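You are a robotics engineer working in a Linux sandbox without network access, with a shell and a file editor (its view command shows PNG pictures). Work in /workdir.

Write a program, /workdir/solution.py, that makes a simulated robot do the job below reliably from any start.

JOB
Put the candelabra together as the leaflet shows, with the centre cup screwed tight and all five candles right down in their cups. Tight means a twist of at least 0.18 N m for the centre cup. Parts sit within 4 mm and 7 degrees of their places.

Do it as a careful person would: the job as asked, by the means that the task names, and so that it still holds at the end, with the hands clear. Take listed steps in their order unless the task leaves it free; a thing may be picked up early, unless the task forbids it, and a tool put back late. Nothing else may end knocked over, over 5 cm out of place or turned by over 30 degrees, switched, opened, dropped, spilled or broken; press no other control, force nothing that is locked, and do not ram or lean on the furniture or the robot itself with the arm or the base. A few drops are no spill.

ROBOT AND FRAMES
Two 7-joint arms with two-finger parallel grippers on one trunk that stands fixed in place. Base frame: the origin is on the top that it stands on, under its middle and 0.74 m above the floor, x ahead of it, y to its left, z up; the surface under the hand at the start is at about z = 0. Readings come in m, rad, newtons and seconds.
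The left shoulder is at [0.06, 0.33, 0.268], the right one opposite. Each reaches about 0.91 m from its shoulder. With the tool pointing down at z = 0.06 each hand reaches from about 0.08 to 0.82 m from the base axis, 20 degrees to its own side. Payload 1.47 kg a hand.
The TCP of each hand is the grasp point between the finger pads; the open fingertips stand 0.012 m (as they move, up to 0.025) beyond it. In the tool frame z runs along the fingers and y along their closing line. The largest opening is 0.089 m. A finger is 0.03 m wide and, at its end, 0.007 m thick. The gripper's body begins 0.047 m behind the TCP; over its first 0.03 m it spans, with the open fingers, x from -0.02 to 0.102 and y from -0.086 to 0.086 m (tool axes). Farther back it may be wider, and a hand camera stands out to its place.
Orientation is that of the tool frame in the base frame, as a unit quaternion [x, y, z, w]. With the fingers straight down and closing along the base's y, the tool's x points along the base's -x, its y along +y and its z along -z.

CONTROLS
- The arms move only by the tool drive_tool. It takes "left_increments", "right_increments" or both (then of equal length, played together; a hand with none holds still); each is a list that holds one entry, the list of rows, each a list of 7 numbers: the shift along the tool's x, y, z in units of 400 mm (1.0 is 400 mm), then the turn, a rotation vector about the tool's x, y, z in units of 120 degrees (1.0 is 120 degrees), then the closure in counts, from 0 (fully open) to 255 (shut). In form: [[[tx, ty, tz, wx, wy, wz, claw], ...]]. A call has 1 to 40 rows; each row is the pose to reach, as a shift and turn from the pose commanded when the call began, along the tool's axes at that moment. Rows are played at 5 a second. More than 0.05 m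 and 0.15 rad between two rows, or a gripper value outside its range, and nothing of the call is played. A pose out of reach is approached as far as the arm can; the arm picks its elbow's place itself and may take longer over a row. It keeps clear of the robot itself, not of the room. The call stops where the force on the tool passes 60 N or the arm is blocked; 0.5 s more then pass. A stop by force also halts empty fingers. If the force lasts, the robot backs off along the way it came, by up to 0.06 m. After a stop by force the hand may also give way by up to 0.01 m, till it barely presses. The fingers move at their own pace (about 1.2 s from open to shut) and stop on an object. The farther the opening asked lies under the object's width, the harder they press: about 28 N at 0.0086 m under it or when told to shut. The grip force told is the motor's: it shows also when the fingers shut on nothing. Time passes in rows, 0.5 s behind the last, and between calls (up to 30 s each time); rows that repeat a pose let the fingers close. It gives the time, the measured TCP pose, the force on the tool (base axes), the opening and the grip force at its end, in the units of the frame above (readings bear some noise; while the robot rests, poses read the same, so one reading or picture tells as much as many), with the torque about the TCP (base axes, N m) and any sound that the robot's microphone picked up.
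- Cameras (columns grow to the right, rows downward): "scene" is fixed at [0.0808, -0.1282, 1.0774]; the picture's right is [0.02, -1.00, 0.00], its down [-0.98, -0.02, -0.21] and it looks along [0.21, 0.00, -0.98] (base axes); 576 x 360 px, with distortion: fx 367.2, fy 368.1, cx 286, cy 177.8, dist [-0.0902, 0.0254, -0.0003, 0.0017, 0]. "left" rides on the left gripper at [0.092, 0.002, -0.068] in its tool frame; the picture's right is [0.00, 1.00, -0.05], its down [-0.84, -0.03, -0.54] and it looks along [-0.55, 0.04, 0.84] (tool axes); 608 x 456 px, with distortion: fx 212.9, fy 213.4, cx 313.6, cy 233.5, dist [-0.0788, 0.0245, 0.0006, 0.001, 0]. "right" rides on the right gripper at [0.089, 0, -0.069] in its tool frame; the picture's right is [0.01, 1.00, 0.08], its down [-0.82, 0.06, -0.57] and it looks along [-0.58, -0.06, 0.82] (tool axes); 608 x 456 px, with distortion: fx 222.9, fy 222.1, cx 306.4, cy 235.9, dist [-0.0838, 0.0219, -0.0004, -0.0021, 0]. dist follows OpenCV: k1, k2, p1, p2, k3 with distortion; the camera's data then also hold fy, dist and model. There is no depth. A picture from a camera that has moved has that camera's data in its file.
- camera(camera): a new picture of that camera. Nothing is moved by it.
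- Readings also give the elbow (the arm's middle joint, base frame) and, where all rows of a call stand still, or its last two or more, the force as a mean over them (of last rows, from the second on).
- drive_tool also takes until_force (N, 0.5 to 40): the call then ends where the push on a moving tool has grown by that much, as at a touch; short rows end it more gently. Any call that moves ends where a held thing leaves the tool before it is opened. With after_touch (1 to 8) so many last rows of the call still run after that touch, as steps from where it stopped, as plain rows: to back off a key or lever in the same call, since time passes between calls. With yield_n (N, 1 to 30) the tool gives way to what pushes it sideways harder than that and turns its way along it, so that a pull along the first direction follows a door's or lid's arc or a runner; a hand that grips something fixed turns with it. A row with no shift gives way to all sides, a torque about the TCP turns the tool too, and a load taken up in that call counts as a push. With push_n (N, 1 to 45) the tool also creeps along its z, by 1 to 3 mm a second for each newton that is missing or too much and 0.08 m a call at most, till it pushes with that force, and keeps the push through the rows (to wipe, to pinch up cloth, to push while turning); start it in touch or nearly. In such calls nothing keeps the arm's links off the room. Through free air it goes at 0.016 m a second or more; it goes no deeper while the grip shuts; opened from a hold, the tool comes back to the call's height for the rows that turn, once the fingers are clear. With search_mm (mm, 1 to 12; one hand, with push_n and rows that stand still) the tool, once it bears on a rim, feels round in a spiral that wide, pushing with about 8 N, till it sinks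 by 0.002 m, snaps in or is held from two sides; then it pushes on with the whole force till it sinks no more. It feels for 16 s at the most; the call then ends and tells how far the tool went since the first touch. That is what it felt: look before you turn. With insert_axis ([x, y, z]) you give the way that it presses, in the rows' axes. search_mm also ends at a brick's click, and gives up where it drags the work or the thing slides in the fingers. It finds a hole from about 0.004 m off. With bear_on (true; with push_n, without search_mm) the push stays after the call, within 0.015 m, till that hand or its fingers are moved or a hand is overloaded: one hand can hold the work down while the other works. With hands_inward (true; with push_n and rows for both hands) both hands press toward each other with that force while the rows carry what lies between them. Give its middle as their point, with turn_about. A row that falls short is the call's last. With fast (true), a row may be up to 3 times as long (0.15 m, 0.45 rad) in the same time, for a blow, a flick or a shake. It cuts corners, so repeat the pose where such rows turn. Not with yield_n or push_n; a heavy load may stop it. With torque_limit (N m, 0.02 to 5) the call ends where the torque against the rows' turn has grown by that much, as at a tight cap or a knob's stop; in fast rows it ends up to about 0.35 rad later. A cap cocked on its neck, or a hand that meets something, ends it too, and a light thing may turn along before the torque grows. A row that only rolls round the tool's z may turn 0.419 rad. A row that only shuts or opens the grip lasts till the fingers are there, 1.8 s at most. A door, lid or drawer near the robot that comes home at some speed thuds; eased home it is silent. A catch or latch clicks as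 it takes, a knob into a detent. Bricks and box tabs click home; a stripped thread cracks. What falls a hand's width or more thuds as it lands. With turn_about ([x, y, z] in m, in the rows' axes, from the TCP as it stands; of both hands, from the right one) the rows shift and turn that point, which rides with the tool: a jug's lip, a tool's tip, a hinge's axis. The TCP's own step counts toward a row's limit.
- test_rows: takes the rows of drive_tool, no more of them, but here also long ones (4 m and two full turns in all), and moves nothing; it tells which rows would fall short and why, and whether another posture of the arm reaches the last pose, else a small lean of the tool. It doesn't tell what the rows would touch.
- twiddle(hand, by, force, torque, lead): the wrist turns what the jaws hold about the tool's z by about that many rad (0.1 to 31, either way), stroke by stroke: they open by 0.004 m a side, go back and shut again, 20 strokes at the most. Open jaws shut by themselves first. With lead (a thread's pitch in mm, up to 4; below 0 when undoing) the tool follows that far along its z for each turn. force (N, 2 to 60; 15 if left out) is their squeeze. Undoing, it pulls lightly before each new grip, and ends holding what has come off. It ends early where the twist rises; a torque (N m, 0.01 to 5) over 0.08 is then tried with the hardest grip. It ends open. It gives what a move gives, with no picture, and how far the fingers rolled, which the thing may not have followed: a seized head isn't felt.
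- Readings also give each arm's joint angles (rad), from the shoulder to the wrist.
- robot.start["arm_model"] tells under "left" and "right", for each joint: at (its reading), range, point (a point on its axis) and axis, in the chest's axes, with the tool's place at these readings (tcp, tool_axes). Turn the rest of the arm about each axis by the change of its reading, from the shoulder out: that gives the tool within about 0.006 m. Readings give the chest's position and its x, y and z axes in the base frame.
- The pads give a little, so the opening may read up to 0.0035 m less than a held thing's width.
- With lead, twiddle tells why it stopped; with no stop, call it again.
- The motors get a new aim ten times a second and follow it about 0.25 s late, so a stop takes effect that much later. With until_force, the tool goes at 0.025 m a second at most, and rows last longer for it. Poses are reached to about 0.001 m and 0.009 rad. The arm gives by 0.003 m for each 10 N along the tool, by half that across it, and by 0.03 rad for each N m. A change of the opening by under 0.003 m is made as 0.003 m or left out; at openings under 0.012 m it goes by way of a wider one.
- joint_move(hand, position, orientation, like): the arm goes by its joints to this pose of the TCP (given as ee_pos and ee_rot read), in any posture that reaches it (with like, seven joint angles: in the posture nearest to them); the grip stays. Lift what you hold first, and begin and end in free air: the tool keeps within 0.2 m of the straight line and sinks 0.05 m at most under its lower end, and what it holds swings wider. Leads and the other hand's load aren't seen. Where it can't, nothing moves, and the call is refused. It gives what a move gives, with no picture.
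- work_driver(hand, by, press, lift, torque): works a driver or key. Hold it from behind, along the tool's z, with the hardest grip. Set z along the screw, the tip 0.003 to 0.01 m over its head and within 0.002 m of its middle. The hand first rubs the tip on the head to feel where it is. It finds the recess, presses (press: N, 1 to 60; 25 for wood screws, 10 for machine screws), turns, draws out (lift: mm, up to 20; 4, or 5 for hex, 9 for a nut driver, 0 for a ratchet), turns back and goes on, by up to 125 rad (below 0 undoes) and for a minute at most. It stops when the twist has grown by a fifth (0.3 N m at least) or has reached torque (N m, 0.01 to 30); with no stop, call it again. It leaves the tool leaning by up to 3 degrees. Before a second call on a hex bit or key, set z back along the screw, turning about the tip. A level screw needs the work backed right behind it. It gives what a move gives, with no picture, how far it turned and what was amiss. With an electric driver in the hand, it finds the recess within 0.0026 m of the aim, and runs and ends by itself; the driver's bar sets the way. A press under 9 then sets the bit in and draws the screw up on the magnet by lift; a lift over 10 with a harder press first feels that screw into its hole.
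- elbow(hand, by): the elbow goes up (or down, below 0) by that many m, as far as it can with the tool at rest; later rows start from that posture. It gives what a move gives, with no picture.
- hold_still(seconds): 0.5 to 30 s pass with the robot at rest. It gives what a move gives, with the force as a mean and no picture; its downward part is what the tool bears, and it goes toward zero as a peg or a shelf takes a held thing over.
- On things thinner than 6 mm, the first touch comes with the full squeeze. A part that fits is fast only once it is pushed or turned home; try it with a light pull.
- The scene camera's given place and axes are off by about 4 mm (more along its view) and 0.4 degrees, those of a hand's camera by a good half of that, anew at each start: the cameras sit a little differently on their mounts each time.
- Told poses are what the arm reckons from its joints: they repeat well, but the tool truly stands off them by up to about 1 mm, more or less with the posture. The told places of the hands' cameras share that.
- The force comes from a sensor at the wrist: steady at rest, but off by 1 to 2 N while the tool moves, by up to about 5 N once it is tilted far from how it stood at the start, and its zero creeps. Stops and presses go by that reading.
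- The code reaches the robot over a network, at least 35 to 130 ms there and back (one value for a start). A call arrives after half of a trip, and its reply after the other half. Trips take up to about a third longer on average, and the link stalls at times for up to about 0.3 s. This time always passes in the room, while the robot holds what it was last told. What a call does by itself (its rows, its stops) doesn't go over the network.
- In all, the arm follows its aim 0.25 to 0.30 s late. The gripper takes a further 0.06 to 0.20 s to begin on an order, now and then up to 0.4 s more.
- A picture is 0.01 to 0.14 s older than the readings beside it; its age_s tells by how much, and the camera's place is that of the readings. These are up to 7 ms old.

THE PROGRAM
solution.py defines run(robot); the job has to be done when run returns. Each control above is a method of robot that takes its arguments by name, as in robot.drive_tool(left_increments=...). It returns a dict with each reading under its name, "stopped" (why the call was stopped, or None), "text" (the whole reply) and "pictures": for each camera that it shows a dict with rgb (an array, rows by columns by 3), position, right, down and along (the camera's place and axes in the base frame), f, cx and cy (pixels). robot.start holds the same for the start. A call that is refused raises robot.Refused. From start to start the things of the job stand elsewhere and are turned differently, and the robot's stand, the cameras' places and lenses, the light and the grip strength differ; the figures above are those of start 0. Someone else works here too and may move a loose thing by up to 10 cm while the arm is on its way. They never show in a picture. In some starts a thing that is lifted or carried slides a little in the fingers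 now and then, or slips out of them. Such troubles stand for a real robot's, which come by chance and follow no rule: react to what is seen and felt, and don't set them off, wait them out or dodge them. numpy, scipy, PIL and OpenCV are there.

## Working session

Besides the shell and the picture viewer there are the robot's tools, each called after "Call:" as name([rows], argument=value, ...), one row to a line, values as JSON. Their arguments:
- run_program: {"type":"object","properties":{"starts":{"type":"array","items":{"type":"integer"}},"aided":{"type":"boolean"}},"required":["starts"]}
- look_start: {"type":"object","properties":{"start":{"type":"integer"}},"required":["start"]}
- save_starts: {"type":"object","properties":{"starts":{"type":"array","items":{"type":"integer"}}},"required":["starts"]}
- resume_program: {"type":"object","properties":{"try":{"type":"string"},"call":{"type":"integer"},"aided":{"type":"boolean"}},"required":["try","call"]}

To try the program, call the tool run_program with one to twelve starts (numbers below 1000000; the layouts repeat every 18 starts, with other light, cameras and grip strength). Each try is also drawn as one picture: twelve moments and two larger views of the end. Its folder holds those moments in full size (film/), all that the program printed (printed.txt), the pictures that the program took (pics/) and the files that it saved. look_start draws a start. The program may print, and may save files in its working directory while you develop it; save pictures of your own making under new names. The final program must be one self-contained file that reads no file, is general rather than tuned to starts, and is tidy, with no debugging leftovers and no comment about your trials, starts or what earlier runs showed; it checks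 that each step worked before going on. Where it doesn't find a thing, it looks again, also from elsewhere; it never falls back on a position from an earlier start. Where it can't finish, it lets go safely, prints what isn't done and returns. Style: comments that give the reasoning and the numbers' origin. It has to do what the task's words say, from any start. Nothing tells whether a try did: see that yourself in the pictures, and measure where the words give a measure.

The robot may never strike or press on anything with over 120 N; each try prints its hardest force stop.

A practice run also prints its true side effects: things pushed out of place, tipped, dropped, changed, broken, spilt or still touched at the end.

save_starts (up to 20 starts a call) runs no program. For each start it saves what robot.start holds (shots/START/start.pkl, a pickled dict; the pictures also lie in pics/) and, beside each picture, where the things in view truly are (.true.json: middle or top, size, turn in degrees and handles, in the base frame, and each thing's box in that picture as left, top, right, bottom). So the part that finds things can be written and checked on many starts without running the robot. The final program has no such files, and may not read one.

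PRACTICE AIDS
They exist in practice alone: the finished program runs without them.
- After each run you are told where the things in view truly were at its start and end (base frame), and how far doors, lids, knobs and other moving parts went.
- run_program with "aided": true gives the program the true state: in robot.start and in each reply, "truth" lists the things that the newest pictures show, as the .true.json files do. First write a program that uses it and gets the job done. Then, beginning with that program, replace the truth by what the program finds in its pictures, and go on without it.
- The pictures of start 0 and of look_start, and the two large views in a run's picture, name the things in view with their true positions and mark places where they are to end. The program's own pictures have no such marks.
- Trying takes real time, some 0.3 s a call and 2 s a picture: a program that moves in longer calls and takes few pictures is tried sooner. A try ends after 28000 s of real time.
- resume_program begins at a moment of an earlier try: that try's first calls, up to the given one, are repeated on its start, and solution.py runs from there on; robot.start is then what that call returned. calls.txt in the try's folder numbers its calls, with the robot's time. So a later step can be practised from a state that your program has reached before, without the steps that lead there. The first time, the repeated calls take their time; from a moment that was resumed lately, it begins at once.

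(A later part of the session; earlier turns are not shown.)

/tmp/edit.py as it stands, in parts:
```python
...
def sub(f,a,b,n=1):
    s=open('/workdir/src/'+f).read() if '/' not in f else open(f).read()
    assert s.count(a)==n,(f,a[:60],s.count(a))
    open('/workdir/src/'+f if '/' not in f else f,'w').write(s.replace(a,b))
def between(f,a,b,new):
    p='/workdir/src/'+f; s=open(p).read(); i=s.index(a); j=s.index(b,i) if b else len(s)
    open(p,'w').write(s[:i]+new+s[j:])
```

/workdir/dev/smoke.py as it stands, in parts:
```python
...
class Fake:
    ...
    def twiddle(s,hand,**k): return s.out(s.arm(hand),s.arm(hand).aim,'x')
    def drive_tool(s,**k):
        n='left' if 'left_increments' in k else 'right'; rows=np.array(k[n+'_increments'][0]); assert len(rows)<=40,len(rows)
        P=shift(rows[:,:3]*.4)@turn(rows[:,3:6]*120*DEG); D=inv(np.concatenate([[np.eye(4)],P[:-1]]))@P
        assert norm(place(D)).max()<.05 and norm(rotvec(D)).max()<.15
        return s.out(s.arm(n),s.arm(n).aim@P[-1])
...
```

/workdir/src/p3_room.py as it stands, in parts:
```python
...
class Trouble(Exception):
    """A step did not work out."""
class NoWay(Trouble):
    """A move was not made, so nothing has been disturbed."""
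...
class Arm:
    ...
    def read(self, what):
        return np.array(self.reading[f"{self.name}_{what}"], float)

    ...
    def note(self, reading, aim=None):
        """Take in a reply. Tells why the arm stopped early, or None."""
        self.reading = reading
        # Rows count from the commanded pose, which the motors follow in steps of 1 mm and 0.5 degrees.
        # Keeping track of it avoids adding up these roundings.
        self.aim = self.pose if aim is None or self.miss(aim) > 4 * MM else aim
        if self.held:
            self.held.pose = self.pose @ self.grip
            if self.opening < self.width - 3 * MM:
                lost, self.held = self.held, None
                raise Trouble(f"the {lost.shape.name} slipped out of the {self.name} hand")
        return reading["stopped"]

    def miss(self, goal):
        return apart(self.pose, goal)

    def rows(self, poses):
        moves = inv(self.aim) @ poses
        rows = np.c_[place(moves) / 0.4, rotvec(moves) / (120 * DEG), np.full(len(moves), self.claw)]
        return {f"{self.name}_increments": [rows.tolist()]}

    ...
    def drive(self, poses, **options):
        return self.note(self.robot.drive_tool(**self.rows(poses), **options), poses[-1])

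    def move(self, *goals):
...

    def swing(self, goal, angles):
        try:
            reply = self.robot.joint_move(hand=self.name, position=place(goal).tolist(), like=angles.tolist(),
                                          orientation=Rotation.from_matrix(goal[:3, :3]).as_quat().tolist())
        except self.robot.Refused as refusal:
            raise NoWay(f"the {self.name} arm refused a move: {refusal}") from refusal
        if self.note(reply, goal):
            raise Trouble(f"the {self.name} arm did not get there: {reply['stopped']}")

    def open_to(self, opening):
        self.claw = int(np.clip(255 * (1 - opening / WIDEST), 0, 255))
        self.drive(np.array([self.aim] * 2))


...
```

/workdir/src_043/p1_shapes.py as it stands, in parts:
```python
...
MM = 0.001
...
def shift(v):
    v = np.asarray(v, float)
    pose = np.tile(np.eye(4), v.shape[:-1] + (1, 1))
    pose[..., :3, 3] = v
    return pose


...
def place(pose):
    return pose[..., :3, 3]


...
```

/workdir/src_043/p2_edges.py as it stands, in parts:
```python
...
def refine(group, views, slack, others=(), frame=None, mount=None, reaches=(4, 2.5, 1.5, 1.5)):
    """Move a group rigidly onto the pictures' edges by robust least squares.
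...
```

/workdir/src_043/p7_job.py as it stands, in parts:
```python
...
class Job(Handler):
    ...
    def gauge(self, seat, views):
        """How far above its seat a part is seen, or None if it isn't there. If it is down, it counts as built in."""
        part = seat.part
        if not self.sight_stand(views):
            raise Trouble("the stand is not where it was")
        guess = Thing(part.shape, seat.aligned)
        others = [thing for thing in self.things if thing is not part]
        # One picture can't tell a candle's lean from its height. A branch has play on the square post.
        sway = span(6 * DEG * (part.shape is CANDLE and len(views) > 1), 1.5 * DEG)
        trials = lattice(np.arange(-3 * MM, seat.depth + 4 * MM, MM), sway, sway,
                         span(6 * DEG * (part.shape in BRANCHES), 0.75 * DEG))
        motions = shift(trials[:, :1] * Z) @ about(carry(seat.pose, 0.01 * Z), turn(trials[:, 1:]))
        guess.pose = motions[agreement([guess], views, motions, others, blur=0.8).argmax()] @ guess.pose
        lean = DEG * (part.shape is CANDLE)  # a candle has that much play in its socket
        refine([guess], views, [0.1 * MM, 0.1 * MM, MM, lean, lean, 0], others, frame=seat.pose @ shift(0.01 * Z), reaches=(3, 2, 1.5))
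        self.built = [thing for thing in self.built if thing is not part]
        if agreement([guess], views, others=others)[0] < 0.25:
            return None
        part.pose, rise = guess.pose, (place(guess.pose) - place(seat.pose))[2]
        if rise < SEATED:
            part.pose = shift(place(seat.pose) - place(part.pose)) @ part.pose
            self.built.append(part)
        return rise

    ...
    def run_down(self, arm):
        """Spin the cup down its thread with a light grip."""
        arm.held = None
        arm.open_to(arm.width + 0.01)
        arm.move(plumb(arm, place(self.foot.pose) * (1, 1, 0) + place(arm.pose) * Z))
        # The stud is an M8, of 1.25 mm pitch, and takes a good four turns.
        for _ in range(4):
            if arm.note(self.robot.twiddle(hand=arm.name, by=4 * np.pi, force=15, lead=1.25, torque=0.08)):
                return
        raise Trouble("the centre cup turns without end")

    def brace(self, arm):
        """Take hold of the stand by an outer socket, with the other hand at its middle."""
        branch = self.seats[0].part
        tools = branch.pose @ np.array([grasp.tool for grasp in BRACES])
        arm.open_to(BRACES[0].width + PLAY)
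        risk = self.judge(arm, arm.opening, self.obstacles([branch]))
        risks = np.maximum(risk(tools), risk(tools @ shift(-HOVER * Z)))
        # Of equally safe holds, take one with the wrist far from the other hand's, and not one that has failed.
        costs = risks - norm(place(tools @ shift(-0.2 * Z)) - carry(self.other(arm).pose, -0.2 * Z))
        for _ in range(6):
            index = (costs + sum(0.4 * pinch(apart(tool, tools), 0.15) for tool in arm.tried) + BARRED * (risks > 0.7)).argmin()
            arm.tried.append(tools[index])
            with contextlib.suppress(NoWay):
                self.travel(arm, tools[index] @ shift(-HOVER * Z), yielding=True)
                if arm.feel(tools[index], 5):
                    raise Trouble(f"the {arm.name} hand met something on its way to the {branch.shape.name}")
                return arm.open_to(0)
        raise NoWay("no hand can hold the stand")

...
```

```bash
cd /workdir && cat src/p4_find.py src/p5_look.py
```

```text
# ---------------------------------------------------------------------------
# Finding the parts
# ---------------------------------------------------------------------------

UPRIGHT, LYING, INVERTED = np.eye(4), turn(X, np.pi / 2), turn(X, np.pi)
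# How each part can rest, and the turn about the vertical after which it looks the same from afar (0: round).
TOPPLED = [(turn(X, roll * DEG), 2 * np.pi) for roll in (77.5, 101.5)]  # a branch rocks over its sockets' flanges
RESTS = {FOOT: [(UPRIGHT, 0)],
         LONG: [(UPRIGHT, np.pi), (INVERTED, np.pi), *TOPPLED],
         SHORT: [(UPRIGHT, np.pi), (INVERTED, np.pi), *TOPPLED],
         CANDLE: [(UPRIGHT, 0)] + [(LYING @ turn(X, prop), 2 * np.pi) for prop in (0, 0.3, -0.3)],  # one end on the block
         PAN: [(UPRIGHT, 0), (INVERTED, 0)],
         CUP: [(UPRIGHT, 0), (INVERTED, 0), (LYING, 2 * np.pi)],
         BEAD: [(UPRIGHT, 0), (LYING, np.pi)]}


def rested(shape, poses, level):
    """The poses raised or lowered till the part's lowest point is at that level."""
    return shift((level - carry(poses, shape.points)[..., 2].min(-1))[..., None] * Z) @ poses


def may_be(colour, tints):
    """Which tints may be of that colour. The ranges overlap, since hues and light vary."""
    # Redness is about 0.65 for wax and 0.05 for metal; yellowness about 0.75 for brass and 0.3 for silver.
    redness, yellowness = tints[..., 0] - 0.4 * tints[..., 1], tints[..., 1]
    return {"red": redness > 0.32, "gold": (redness < 0.45) & (yellowness > 0.42),
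            "silver": (redness < 0.3) & (yellowness < 0.65)}[colour]


def has_its_colour(thing, views):
    spots = np.concatenate([sample(np.dstack([view.tints, view.cloth]), view.project(thing.cloud)) for view in views])
    return spots[:, 3].mean() < 0.7 and may_be(thing.shape.colour, np.median(spots[spots[:, 3] < 0.8], 0))


class Plan:
    """The table from above: where do the pictures agree that something stands, and where something red?"""

    CELL = 0.003

    def __init__(self, table, views, known):
        self.table = table
        xs, ys = 0.38 + span(0.48, self.CELL), span(0.85, self.CELL)
        self.cells = lattice(xs, ys, [table.level]).reshape(len(xs), len(ys), 3)
        within = table.inset(self.cells) > 0.02  # the foot of a wall is no part
        for shoulder in table.shoulders:
            within &= norm((self.cells - shoulder)[..., :2]) > table.BASE
        for thing in known:  # left out, so that a part right beside one still stands out
            low = thing.cloud[thing.cloud[:, 2] < table.level + 0.045]
            near = norm((self.cells - thing.middle)[..., :2]) < thing.shape.radius + 0.01
            within[near] &= cKDTree(low[:, :2]).query(self.cells[near][:, :2])[0] > 5 * MM
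        # One slice cuts all that lies on the table, two more cut standing candles.
        points = self.cells[within] + np.array([0.01, 0.035, 0.09])[:, None, None] * Z
        votes = np.zeros(points.shape)
        for view in views:
            pixels = view.project(points)
            framed = view.frames(pixels) & (unit(view.eye - points)[..., 2] > 0.5)  # cloth is hard to tell at a low angle
            column, row = pixels[framed].round().astype(int).T
            votes[framed] += np.c_[np.ones(len(row)), view.cloth[row, column], may_be("red", view.tints[row, column])]
        bare, red = np.moveaxis(votes[..., 1:] / (votes[..., :1] + 0.1), -1, 0)
        seen = votes[..., 0] > 0
        solid = seen * (1 - 2.5 * bare).clip(0, None)
        layers = np.zeros((4, len(xs), len(ys)), np.float32)
        layers[:, within] = seen[0], solid[0], (solid * red)[0], (solid * red)[1:].min(0)
        self.seen, self.solid, self.red_low, self.red_high = layers

    def proposals(self, shape, rest, period, count):
        """The poses at which the part's footprint is best filled and set off from its surroundings, with that contrast."""
        poses = rested(shape, turn(Z, np.arange(0, period or 1e-3, 0.008 / shape.radius)) @ rest @ shift(-shape.middle), 0)
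        half = int(shape.radius / self.CELL) + 8
        # Shadows and blur widen what isn't cloth by about two cells.
        layer, halo = (self.solid, 2.3) if shape is not CANDLE else (self.red_low if period else self.red_high, 1)
        scores = []
        for points in carry(poses, shape.points):
            outside = np.ones((2 * half + 1,) * 2, bool)
            outside[tuple((points[:, :2].T / self.CELL).round().astype(int) + half)] = False
            inner = ndimage.binary_fill_holes(ndimage.distance_transform_edt(outside) <= halo)
            ring = ndimage.binary_dilation(inner, iterations=3) & ~inner
            filled, beset, seen = (cv2.filter2D(image, -1, mask / mask.sum())
                                   for image, mask in ((layer, inner), (layer, ring), (self.seen, ring)))
            scores.append(filled - beset / (seen + 0.05))
        best = ndimage.gaussian_filter(np.max(scores, 0), 1)
        peaks = (best == ndimage.maximum_filter(best, 9)) & (best > 0.1)
        order = np.argsort(-best[peaks])[:count]
        return zip(shift(self.cells[peaks][order]) @ poses[np.argmax(scores, 0)[peaks][order]], best[peaks][order])


def fineness(view, point):
    """Pixels to a metre at that point."""
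    return view.focal[0] / norm(point - view.eye)


def clearest(thing, views, count):
    """The views that show the thing whole and largest."""
    def merit(view):
        return (view.shows(thing.cloud).mean() - 0.5) * fineness(view, thing.middle) * unit(view.eye - thing.middle)[2]

    merits = np.array([merit(view) for view in views])
    return [views[i] for i in np.argsort(-merits)[:count] if merits[i] > 0]


def seek(group, views, reach, swing=0.0, others=()):
    """Shift the group along the table and turn it about the vertical to where it agrees best, coarse to fine."""
    pixel = 1 / max(fineness(view, group[0].middle) for view in views)
    radius = max(thing.shape.radius for thing in group)
    while reach > 1.5 * pixel:
        step = max(reach / 8, pixel)
        x, y, yaw = lattice(span(reach, step), span(reach, step), span(swing, 2 * step / radius)).T
        motions = shift(np.c_[x, y, 0 * x]) @ about(group[0].middle, turn(Z, yaw))
        best = motions[agreement(group, views, motions, others, blur=0.5 * step / pixel, most=150).argmax()]
        for thing in group:
            thing.pose = best @ thing.pose
        reach, swing = 1.4 * step, min(swing, 3 * step / radius)


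def track(group, views, others, reach, swing=0.0):
    """Fit things that rest on the table anew, near where they were. Tells how well they agree then."""
    if group[0].shape is CANDLE:  # its lower end may be hidden in the block
        views = [view.near(carry(group[0].pose, 0.1 * Z), 0.075) for view in views]
    seek(group, views, reach, swing, others)
    refine(group, views, [2 * MM, 2 * MM, 0, 0, 0, min(swing, 3 * DEG)], others, reaches=(2.5, 1.5))
    return agreement(group, views, others=others)[0]


def prop_up(thing, views, others):
    """Fit a thing that may lean on another, by ever smaller random trials. Tells how well it agrees then."""
    shape, chance = thing.shape, np.random.default_rng(0)
    levers = np.sqrt(shape.radius ** 2 - (shape.high - shape.middle) ** 2)
    for reach in np.array([9, 7, 5, 3, 2]) * MM:
        trials = reach * chance.normal(size=(1500, 6)) * np.linspace(0, 1, 1500)[:, None] ** 0.2
        poses = shift(trials[:, :3] * (0.5, 0.5, 1)) @ thing.pose @ about(shape.middle, turn(trials[:, 3:] / levers))
        blur = 0.3 * reach * fineness(views[0], thing.middle)
        thing.pose = poses[agreement([thing], views, poses @ inv(thing.pose), others, blur, most=150).argmax()]
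    refine([thing], views, np.r_[[MM] * 3, MM / levers], others, frame=thing.pose @ shift(shape.middle), reaches=(2.5, 1.5))
    return track([thing], views, others, 0)


def hugs(thing, others):
    """Whether a thing lies so close to another that it may be no more than that one's edges."""
    tree = cKDTree(thing.cloud)
    return any(norm((other.middle - thing.middle)[:2]) < 0.015 or (tree.query(other.cloud)[0] < 3 * MM).sum() > 12
               for other in others if other is not thing)


def pierces(thing, others):
    """Whether a thing reaches into another, by more than the few points that may where they touch."""
    def sunk(a, b):
        return b.shape.contains(carry(inv(b.pose), a.cloud)).sum()

    return any(sunk(thing, other) + sunk(other, thing) > 12 for other in others)


def candidates(shape, plan, views, others):
    """Things of this shape that the pictures may show, with their agreement, the likeliest first."""
    found = []
    for rest, period in RESTS[shape]:
        for pose, contrast in plan.proposals(shape, rest, period, 4 if shape.radius > 0.08 else 20):
            thing = Thing(shape, pose)
            shown = clearest(thing, views, 4)
            if shown and has_its_colour(thing, shown):
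                seek([thing], shown, 0.012, 0.016 / shape.radius if period else 0)
                # From afar a pan looks the same either way up; upright is the likelier.
                score = agreement([thing], shown)[0] - 0.15 * (rest is INVERTED)
                # Where the map shows something tall, it is more likely a tin; among candles, a corner of their block.
                on_block = any(t.shape is CANDLE and norm((t.middle - thing.middle)[:2]) < 0.035 for t in others)
                doubt = plan.table.height_at(thing.middle) / 2 + 0.3 * hugs(thing, others) + 0.1 * on_block
                found.append((score + 0.3 * contrast - doubt, score, thing))
    return [(score, thing) for _, score, thing in sorted(found, key=lambda entry: -entry[0])]


# ---------------------------------------------------------------------------
# Looking round
# ---------------------------------------------------------------------------

KIT = {LONG: 1, SHORT: 1, PAN: 4, BEAD: 1, CANDLE: 5, CUP: 1}
BRANCHES = (LONG, SHORT)
# The least agreement at which a part counts as seen: well over half of what it gives in its true place.
SEEN = {FOOT: 0.3, LONG: 0.3, SHORT: 0.3, PAN: 0.5, BEAD: 0.42, CANDLE: 0.47, CUP: 0.28}
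STUD_TOP = 0.161


def upright(thing):
    return thing.pose[2, 2] > 0.9


def round_from_above(thing):
    return thing.shape not in BRANCHES and abs(thing.pose[2, 2]) > 0.9


def plumb(arm, point):
    """The tool at that point, straight down and rolled as it is now."""
    return shift(point) @ turn(Z, heading(arm.pose[:3, 1]) - np.pi / 2) @ DOWN


class Lookout(Planner):
    """Finds the parts and keeps their places up to date."""

    def __init__(self, robot):
        super().__init__(robot)
        self.foot, self.built = None, []  # built: the foot and all that is on it

    def look_round(self):
        """Roll each hand on the spot, to learn how far the table extends before the arms go anywhere."""
        for arm in self.arms:
            start = arm.pose
            for roll in (110 * DEG, -110 * DEG):
                with contextlib.suppress(NoWay):
                    self.travel(arm, start @ turn(Z, roll), yielding=True)
                    self.table.carve(arm.look())

    def survey(self, again):
        """Pictures of the whole table; each time again they are taken from another side."""
        views, bearing = [], again * 2.1 if again else None
        for arm in self.arms[::-1]:
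            for row, y in enumerate((0.09, 0.29, 0.5)):
                for x in (0.58, 0.38, 0.18)[::(-1) ** row]:
                    point = np.array([x, np.sign(arm.shoulder[1]) * y, self.table.level])
                    if self.table.inset(point) > 0:
                        views.append(self.look_at(point, 0.4, [arm], bearing) or self.look_at(point, 0.45, None, bearing))
        self.table.place_leaflet()
        return [view for view in views if view]

    def circle(self, point, distances, arms=None):
        """Pictures of a point from all round, one for each distance."""
        views = (self.look_at(point, distance, arms, 2 * np.pi * index / len(distances))
                 for index, distance in enumerate(distances))
        return [view for view in views if view]

    def identify(self, thing):
        """Tell from close by how a part lies, and how well it agrees then."""
        shape, others = thing.shape, [t for t in self.things if t is not thing]
        close = max(0.2, 2 * shape.radius)
        views = self.circle(thing.middle, [close] * 3) or self.circle(thing.middle, [close + 0.1] * 3)
        stride, swing = (np.pi, 6 * DEG) if shape in BRANCHES else (60 * DEG, 30 * DEG)  # a branch's line is plain from afar
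        fits = []
        for rest, period in RESTS[shape] if views else ():
            for yaw in heading(thing.pose[:3, 0]) + np.arange(0, period or 1, stride):
                pose = shift(thing.middle) @ turn(Z, yaw) @ rest @ shift(-shape.middle)
                guess = Thing(shape, rested(shape, pose, self.table.level))
                # The rarer ways to lie have to fit clearly better. Candles are mostly propped up, by their block.
                doubt = 0.06 * (rest is INVERTED and shape is not PAN)
                fits.append((track([guess], views, others, 0.024, swing * bool(period)), doubt, copy.copy(guess)))
                if shape is not FOOT and fits[-1][0] > 0.4 * max(fit[0] for fit in fits):
                    fits.append((prop_up(guess, views, others), doubt + 0.1 * (shape is not CANDLE), guess))
        possible = [(score, doubt, guess.pose) for score, doubt, guess in fits
                    if guess.cloud[:, 2].min() > self.table.level - 3 * MM and not pierces(guess, others)]
        score, _, thing.pose = max(possible, key=lambda fit: fit[0] - fit[1], default=(0, 0, thing.pose))
        return score

    def find(self, wanted, views, fallen=False):
        """Those parts of the wanted shapes that the pictures show; they join the known things."""
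        plan, found = Plan(self.table, views, self.things), []
        for shape in (shape for shape in (FOOT, *KIT) if shape in wanted):
            count, refuted = wanted.count(shape), []
            for score, thing in candidates(shape, plan, views, self.things):
                if count == 0 or len(refuted) == 4:
                    break
                # A fallen part may lie on one of another kind.
                if score < SEEN[shape] / 3 or hugs(thing, refuted + [t for t in self.things if t.shape is shape or not fallen]):
                    continue
                proposal = copy.copy(thing)
                self.things.append(thing)
                if fallen or shape is CUP or score < SEEN[shape] or not upright(thing):
                    score = self.identify(thing)
                elif shape is CANDLE:  # the holes of its block end 4 mm above the table
                    thing.pose = shift(4 * MM * Z) @ thing.pose
                if score < SEEN[shape] + 0.15 * hugs(thing, self.things):
                    self.things.remove(thing)
                    refuted.append(proposal)
                else:
                    self.table.claim(thing)
                    found.append(thing)
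                    count -= 1
        return found

    def has_strayed(self, thing, views):
        """Whether the pictures show that a thing is gone from its place. If it was only nudged, they are followed."""
        shown, others, nudged = clearest(thing, views, 4), [t for t in self.things if t is not thing], copy.copy(thing)
        if len(shown) < 2:
            return False
        score = track([nudged], shown, others, 0.012, 0 if round_from_above(thing) else 0.012 / thing.shape.radius)
        if score > SEEN[thing.shape] and apart(nudged.pose, thing.pose) > 5 * MM:
            thing.pose = nudged.pose
        return score < 0.8 * SEEN[thing.shape]

    def find_again(self, thing):
        """The pose of a thing that isn't where it was: look close by first, then all over the table."""
        last = thing.middle * (1, 1, 0) + self.table.level * Z
        for attempt in range(4):
            # While the hands look for it, it stays among the obstacles.
            views = self.survey(attempt - 1) if attempt else self.circle(last, [0.42] * 4)
            # In falling, it may have knocked others out of place.
            lost = [thing] + [t for t in self.things if t not in self.built + [thing]
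                              and (attempt or norm(t.middle - last) < 0.3) and self.has_strayed(t, views)]
            everything, poses = self.things, {}
            self.things = [t for t in everything if t not in lost + self.built * (thing is self.foot)]
            try:
                found = self.find([t.shape for t in lost], views, fallen=thing is not self.foot)
            finally:
                self.things = everything
            for old, new in sorted(itertools.product(lost, found), key=lambda pair: norm(pair[0].middle - pair[1].middle)):
                if old.shape is new.shape and old not in poses and new in found:
                    poses[old] = new.pose
                    found.remove(new)
            for stray in lost[1:]:
                stray.pose = poses.get(stray, stray.pose)
            if thing in poses:
                return poses[thing]
        raise Hopeless(f"the {thing.shape.name} is nowhere to be seen")

    def sight_post(self, views):
        """Find which way the foot's square post faces."""
        post = [view.near(carry(self.foot.pose, 0.125 * Z), 0.03) for view in views]
        poses = self.foot.pose @ turn(Z, np.arange(-45, 45, 3) * DEG)
        scores = [agreement([Thing(FOOT, pose)], post)[0] for pose in poses]
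        self.foot.pose = poses[ndimage.gaussian_filter1d(scores, 1, mode="wrap").argmax()]
        refine([self.foot], post, [0, 0, 0, 0, 0, 2 * DEG], reaches=(2, 1.5))

    def circle_post(self, arms=None):
        """Five sides, so that each picture sees the square at another angle."""
        return self.circle(carry(self.foot.pose, 0.13 * Z), (0.22, 0.15, 0.22, 0.15, 0.22), arms)

    def feel_level(self, arm):
        """Touch the foot's stud with the shut fingers: that gives the table's level."""
        over = plumb(arm, carry(self.foot.pose, (STUD_TOP + fingertip(0)) * Z))
        self.travel(arm, shift(0.02 * Z) @ over)
        arm.open_to(0)
        touched = arm.feel(shift(-0.008 * Z) @ over, 2, step=MM)
        level = place(arm.pose)[2] - fingertip(0) - STUD_TOP
        arm.move(shift(0.03 * Z) @ over)
        if not touched:
            raise Trouble("the foot's stud is not where it was seen")
        self.table.level, self.foot.pose = level, rested(FOOT, self.foot.pose, level)

    def calibrate(self):
        """Learn how each hand's camera sits, from pictures all round the foot."""
        foot, taken = self.foot, []
        for arm in sorted(self.arms, key=lambda arm: norm(arm.shoulder - foot.middle)):
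            arm.mount.error = np.eye(4)
            views = self.circle_post([arm])
            if len(views) < 2:
                continue
            seek([foot], views, 0.012)
            for _ in range(2):
                refine([foot], views, [5 * MM, 5 * MM, 5 * MM * (not taken), 0, 0, 0], mount=arm.mount, reaches=(5, 3, 2, 1.5))
                if not taken:
                    self.sight_post(views)
            if min(agreement([foot], [view])[0] for view in views) < SEEN[FOOT]:
                raise Trouble("the foot can't be made out clearly")
            if not taken:
                self.feel_level(arm)
                refine([foot], views, [2 * MM, 2 * MM, 0, 0, 0, 0], mount=arm.mount)
            taken += views
        self.sight_post(taken)

    def missing(self):
        return [shape for shape, count in KIT.items() for _ in range(count - sum(t.shape is shape for t in self.things))]

    def take_stock(self):
        """Find the foot, calibrate on it, then find the other parts."""
        views = [arm.first_view for arm in self.arms]
        self.look_round()
        for again in range(4):
            with contextlib.suppress(Trouble):
                views = self.survey(again) + views * (again == 0)
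                if not self.built:
                    self.things = []
                    for self.foot in self.find([FOOT], views):
                        self.calibrate()
                        self.built = [self.foot]
                if self.built and len(self.missing()) == len(self.find(self.missing(), views)):
                    return
        raise Hopeless("not found: " + ", ".join(shape.name for shape in (self.missing() if self.built else [FOOT])))

    def sight_stand(self, views):
        """Bring the place of the foot and all on it up to date. Tells whether it is still about there."""
        if not views:
            return False
        before = [thing.pose for thing in self.built]
        seek(self.built, views, 0.012, others=self.things)
        for thing in self.built:
            if thing.shape in BRANCHES:  # each has 6 degrees of play to either side on the post
                group = [thing] + [t for t in self.built if abs(carry(inv(thing.pose), t.middle)[0]) > 0.05]
                swings = about(thing.middle, turn(Z, span(14 * DEG, 0.5 * DEG)))
                best = swings[agreement(group, views, swings, self.things, blur=1).argmax()]
                for member in group:
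                    member.pose = best @ member.pose
                refine(group, views, [0, 0, 0, 0, 0, DEG], self.things, reaches=(2.5, 1.5))
        if track(self.built, views, self.things, 0, DEG * (len(self.built) > 1)) > SEEN[FOOT]:
            return True
        for thing, pose in zip(self.built, before):
            thing.pose = pose
        return False

    def regain_stand(self):
        """Make sure of the stand's place after a mishap, which may have shifted or turned it."""
        if self.sight_stand(self.circle(self.foot.middle, [0.35] * 2)):
            return
        motion = shift(place(self.find_again(self.foot)) - place(self.foot.pose))
        for thing in self.built:
            thing.pose = motion @ thing.pose
        bare = len(self.built) == 1
        views = self.circle_post() if bare else self.circle(self.foot.middle, [0.35] * 3)
        if views:
            track(self.built, views, self.things, 0.004, 0 if bare else np.pi)
        if not self.sight_stand(views):
            raise Trouble("the foot can't be made out clearly")
        if bare:
            self.sight_post(views)
```

```bash
cd /workdir && cp -r src src_047 && cat dev/edit.py && cat dev/build.sh && grep -n "swing\|'drive'\|twiddle\|joint_move\|drive_tool" dev/log.py dev/smoke*.py dev/inject*.py 2>/dev/null | cut -c1-220; awk 'length > 125 {print FILENAME": "FNR": "length}' src/p*.py
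```

```text
import sys
def sub(f,a,b,n=1):
    s=open('/workdir/src/'+f).read() if '/' not in f else open(f).read()
    assert s.count(a)==n,(f,a[:60],s.count(a))
    open('/workdir/src/'+f if '/' not in f else f,'w').write(s.replace(a,b))
def between(f,a,b,new):
    p='/workdir/src/'+f; s=open(p).read(); i=s.index(a); j=s.index(b,i) if b else len(s)
    open(p,'w').write(s[:i]+new+s[j:])
#!/bin/bash
cd /workdir; cat src/p[1-9]*.py dev/log.py > solution.py; python3 -c "
import solution"
dev/log.py:31:        if not f.f_code.co_name.startswith('_') and f.f_code.co_name not in ('drive', 'swing', 'run', '<module>'): names.append(f.f_code.co_name)
dev/smoke.py:9:    def joint_move(s,hand,position,orientation,like): return s.out(s.arm(hand),shift(position)@turn(Rotation.from_quat(orientation).as_rotvec()),q=np.array(like))
dev/smoke.py:11:    def twiddle(s,hand,**k): return s.out(s.arm(hand),s.arm(hand).aim,'x')
dev/smoke.py:12:    def drive_tool(s,**k):
dev/inject.py:3:_swing = Arm.swing
dev/inject.py:5:def _swing2(self, goal, angles):
dev/inject.py:6:    _swing(self, goal, angles)
dev/inject.py:21:Arm.swing = _swing2
src/p2_edges.py: 172: 128
src/p2_edges.py: 218: 127
src/p3_room.py: 175: 128
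src/p5_look.py: 91: 128
src/p5_look.py: 177: 127
src/p6_handle.py: 210: 128
src/p7_job.py: 30: 126
src/p7_job.py: 143: 135
src/p7_job.py: 232: 128
src/p7_job.py: 269: 126
```

```bash
cd /workdir && head -60 dev/log.py | cut -c1-260
```

```text
# ======================= development logging (not part of the final program) =======================
import pickle as _pk, time as _time
np.set_printoptions(suppress=True, precision=2, linewidth=220)
_LOG = {'views': [], 'calls': 0}
def _save():
    _pk.dump(_LOG, open('log.pkl', 'wb'))
_look = Arm.look
def _look2(self):
    r = self.robot.camera(camera=self.name); p = r['pictures'][self.name]; _LOG['calls'] += 1
    v = View(p, self.mount, self.pose, self.opening); v.index = len(_LOG['views']); v.truth = r.get('truth')
    job = _LOG_JOB[0] if _LOG_JOB else None
    _LOG['views'].append(dict(cam=self.name, pic={k: x for k, x in p.items() if k != 'rgb'}, tool=self.pose, opening=self.opening, mount=self.mount.error.copy(),
        truth=r.get('truth'), call=_LOG['calls'], level=job.table.level if job else 0, things=[(t.shape.name, t.pose.copy(), t is self.held) for t in job.things] if job else []))
    print(f'  [{_LOG["calls"]}] look {v.index} {self.name}')
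    return v
_LOG_JOB = []
Arm.look = _look2
def lean_and_yaw(pose):
    axis = np.cross(-Z, pose[:3, 2])
    lean = unit(axis) * np.arctan2(norm(axis), -pose[2, 2])
    return lean, heading((turn(-lean) @ pose @ DOWN)[:3, 0])
_note = Arm.note
def _note2(self, reading, aim=None):
    _LOG['calls'] += 1
    r = _note(self, reading, aim)
    import sys
    names = []; f = sys._getframe(1)
    while f and len(names) < 3:
        if not f.f_code.co_name.startswith('_') and f.f_code.co_name not in ('drive', 'swing', 'run', '<module>'): names.append(f.f_code.co_name)
        f = f.f_back
    lean, yaw = lean_and_yaw(self.pose)
    extra = {k: v for k, v in reading.items() if not k.startswith(('left', 'right', 'chest', 'head', 'stopped in')) and k not in ('text', 'pictures', 'truth', 'time', 'stopped')}
    print(f'    [{_LOG["calls"]}]', '<'.join(names), self.name[0], (place(self.pose) * 1000).round(1), 'e', ((place(self.pose) - place(self.aim)) * 1000).round(1), 'yaw %.1f lean %.1f' % (yaw / DEG, norm(lean) / DEG), 'F', self.read('ft_force'), 'M', self.read
          'q', self.read('joint angles').round(1), 't', reading['time'], ('STOP ' + r[:70]) if r else '', extra or '')
    return r
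Arm.note = _note2
_reaches = Arm.reaches
def _reaches2(self, poses):
    r = _reaches(self, poses); _LOG['calls'] += 1
    if not r or norm(place(poses[3]) - place(poses[0])) > 0: print(f'    [{_LOG["calls"]}] REACHES', r, place(poses[3]) - place(poses[0]))
    return r
Arm.reaches = _reaches2
import io as _io, zlib as _zlib
class _P(_pk.Pickler):
    def persistent_id(self, o):
        if isinstance(o, Shape): return ('shape', o.name)
        if isinstance(o, type) and globals().get(o.__name__) is o and o.__module__ == Shape.__module__: return ('class', o.__name__)
        if isinstance(o, View): return ('none',)
        if _LOG_JOB and o is _LOG_JOB[0].robot: return ('robot',)
def _snap(tag, extra=None):
    if not _LOG_JOB: return
    f = _io.BytesIO(); _P(f).dump((_LOG_JOB[0], extra)); S = _LOG.setdefault('snaps', [])
    S.append((tag, _LOG['calls'], _zlib.compress(f.getvalue(), 1))); return len(S) - 1
_tinit = Trouble.__init__
def _tinit2(self, *a):
    import sys
    loc = {k: v for k, v in sys._getframe(1).f_locals.items() if isinstance(v, (Arm, Thing, Seat)) or isinstance(v, np.ndarray) and v.size <= 16}
    print('  TROUBLE', *a, '[snap %s]' % _snap(a[0] if a else '', loc)); _tinit(self, *a)
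```

```bash
cd /workdir && cat > /tmp/e1.py <<'EOF'
exec(open('dev/edit.py').read())
sub('p3_room.py','''    def miss(self, goal):
''','''    def order(self, control, aim=None, **arguments):
        """Have the robot move this arm. Tells why it stopped early, or None."""
        try:
            return self.note(control(**arguments), aim)
        except self.robot.Refused as refusal:
            raise NoWay(f"the {self.name} arm refused a move: {refusal}") from refusal

    def miss(self, goal):
''')
sub('p3_room.py','''        """Take in a reply. Tells why the arm stopped early, or None."""
''','''        """Take in a reply, and check that the load is still in the hand."""
''')
sub('p3_room.py','''        return self.note(self.robot.drive_tool(**self.rows(poses), **options), poses[-1])
''','''        return self.order(self.robot.drive_tool, poses[-1], **self.rows(poses), **options)
''')
between('p3_room.py','    def swing(self, goal, angles):','    def open_to(','''    def swing(self, goal, angles):
        stop = self.order(self.robot.joint_move, goal, hand=self.name, position=place(goal).tolist(),
                          orientation=Rotation.from_matrix(goal[:3, :3]).as_quat().tolist(), like=angles.tolist())
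        if stop:
            raise Trouble(f"the {self.name} arm did not get there: {stop}")

''')
sub('p7_job.py','''arm.note(self.robot.twiddle(hand=arm.name, by=4 * np.pi, force=15, lead=1.25, torque=0.08))''','''arm.order(self.robot.twiddle, hand=arm.name, by=4 * np.pi, force=15, lead=1.25, torque=0.08)''')
sub('p7_job.py','''                return arm.open_to(0)
''','''                arm.open_to(0)
                return
''')
sub('p5_look.py','''                # The rarer ways to lie have to fit clearly better. Candles are mostly propped up, by their block.
''','''                # Unlikely rests have to fit clearly better: on its head (but for a flat pan), or leaning on
                # something (but for a candle, which falls beside its block).
''')
sub('p7_job.py','''        refine([guess], views, [0.1 * MM, 0.1 * MM, MM, lean, lean, 0], others, frame=seat.pose @ shift(0.01 * Z), reaches=(3, 2, 1.5))
''','''        refine([guess], views, [0.1 * MM, 0.1 * MM, MM, lean, lean, 0], others,
               frame=seat.pose @ shift(0.01 * Z), reaches=(3, 2, 1.5))
''')
sub('dev/log.py',"('drive', 'swing', 'run', '<module>')","('drive', 'swing', 'order', 'run', '<module>')")
EOF
python3 /tmp/e1.py; awk 'length > 120 {print FILENAME":"FNR": "length": "$0}' src/p*.py
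```

```text
src/p1_shapes.py:203: 122:     bend = [(15, 8), (0.28 * arm, 8), (0.43 * arm, 23), (0.51 * arm, 25), (0.59 * arm, 23), (0.74 * arm, 8), (arm - 9, 8)]
src/p1_shapes.py:221: 124: PAN = Shape("drip pan", "gold", [turned([(14.8, 0), (23, 0), (28, 4.5), (28, 10.7), (24.8, 10.7), (22, 3.7), (14.8, 3.7)])])
src/p2_edges.py:172: 128:         line = sum(sample(image, pixels[:, None] + steps[:, None] * normals[:, None] + side * along) for side in (-1, 0, 1)) / 3
src/p2_edges.py:218: 127:             twists = [np.hstack([pull @ f[:3, :3], np.cross(points - place(f), pull) @ f[:3, :3]]) for f in (frame, view.pose)]
src/p3_room.py:35: 123:         """Cameras see in under the leaflet, which would carve off its upper corners. So it is placed by its lower edge."""
src/p3_room.py:69: 121:         return np.concatenate(layers + [(self.cells + heights[:, None] * Z)[heights > 0], self.leaflet]) + self.level * Z
src/p3_room.py:133: 122:         # The thing in the hand, the grasp chosen, its true pose in the tool frame, and the opening at which it was taken.
src/p3_room.py:175: 128:             step = (jacobian @ np.linalg.solve(jacobian.swapaxes(1, 2) @ jacobian + 1e-4 * np.eye(6), error[..., None]))[..., 0]
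src/p4_find.py:13: 122:          CANDLE: [(UPRIGHT, 0)] + [(LYING @ turn(X, prop), 2 * np.pi) for prop in (0, 0.3, -0.3)],  # one end on the block
src/p4_find.py:58: 122:             framed = view.frames(pixels) & (unit(view.eye - points)[..., 2] > 0.5)  # cloth is hard to tell at a low angle
src/p4_find.py:69: 123:         """The poses at which the part's footprint is best filled and set off from its surroundings, with that contrast."""
src/p4_find.py:70: 123:         poses = rested(shape, turn(Z, np.arange(0, period or 1e-3, 0.008 / shape.radius)) @ rest @ shift(-shape.middle), 0)
src/p4_find.py:135: 124:     refine([thing], views, np.r_[[MM] * 3, MM / levers], others, frame=thing.pose @ shift(shape.middle), reaches=(2.5, 1.5))
src/p5_look.py:51: 122:                         views.append(self.look_at(point, 0.4, [arm], bearing) or self.look_at(point, 0.45, None, bearing))
src/p5_look.py:66: 125:         stride, swing = (np.pi, 6 * DEG) if shape in BRANCHES else (60 * DEG, 30 * DEG)  # a branch's line is plain from afar
src/p5_look.py:92: 128:                 if score < SEEN[shape] / 3 or hugs(thing, refuted + [t for t in self.things if t.shape is shape or not fallen]):
src/p5_look.py:134: 123:             for old, new in sorted(itertools.product(lost, found), key=lambda pair: norm(pair[0].middle - pair[1].middle)):
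src/p5_look.py:178: 127:                 refine([foot], views, [5 * MM, 5 * MM, 5 * MM * (not taken), 0, 0, 0], mount=arm.mount, reaches=(5, 3, 2, 1.5))
src/p5_look.py:190: 121:         return [shape for shape, count in KIT.items() for _ in range(count - sum(t.shape is shape for t in self.things))]
src/p6_handle.py:49: 125:     return grasps(shape, 1, *((shift(x * X) @ turn(Z, roll * DEG), 0.028, floor) for x, roll in lattice((-arm, arm), rolls)))
src/p6_handle.py:143: 121:         # but a slanted arm gives way sideways as it presses, so the second step, 22 degrees, costs more than a stopover.
src/p6_handle.py:158: 121:         """Poses at which a part could be set down: away from the branches, close by, and best where both hands reach."""
src/p6_handle.py:163: 123:         poses = shift(points)[:, None] @ rested(shape, turn(Z, yaws * DEG) @ rest @ shift(-shape.middle), self.table.level)
src/p6_handle.py:166: 124:         cost = norm(points - 0.3 * X) + 0.3 * norm((points - thing.middle)[:, :2]) - 2 * room.clip(0, 0.06) + (room < 0.025)
src/p6_handle.py:184: 123:             return poses, self.least_efforts(part, poses, lambda arm, grasp: delivery(stage - 1, arm, grasp)[0]) + STOPOVER
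src/p6_handle.py:210: 128:         remains = self.least_efforts(branch, goals).clip(None, 2) + 5 * norm(steps) + 3 * pinch(self.room(branch, goals), 0.015)
src/p6_handle.py:251: 122:         """Take a thing and lift it. If a branch or the other arm's shoulder overhangs it, draw it out from under that."""
src/p6_handle.py:283: 123:             costs, spots = self.efforts(arm, poke, shift(np.r_[part.middle[:2], part.cloud[:, 2].min()] + offsets), points)
src/p7_job.py:30: 126:         """For each seat, once all the earlier ones are filled: the cost of getting its part, of reaching it, and its pose."""
src/p7_job.py:195: 123:         pushes, wring = ((8, 8, 10, 10, 12, 12, 14, 16), 24 * DEG) if seat.part.shape is CANDLE else ((5, 7, 9, 11, 13), 0)
src/p7_job.py:233: 128:             index = (costs + sum(0.4 * pinch(apart(tool, tools), 0.15) for tool in arm.tried) + BARRED * (risks > 0.7)).argmin()
src/p7_job.py:244: 124:         """Twist the cup and read the torque at the wrist. The other hand holds the stand, which would turn on the cloth."""
src/p7_job.py:245: 124:         (_, pose), arm = min(((self.fitting(seat, arm, COLLAR), arm) for arm in self.arms), key=lambda option: option[0][0])
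src/p7_job.py:271: 126:         """Look the candles over once more; the rest is locked by them and by the cup. What seems amiss gets a closer look."""
src/p7_job.py:292: 122:         return (loose if self.seats else ["nothing is put together"]) + ["the centre cup is not tight"] * (not self.tight)
```

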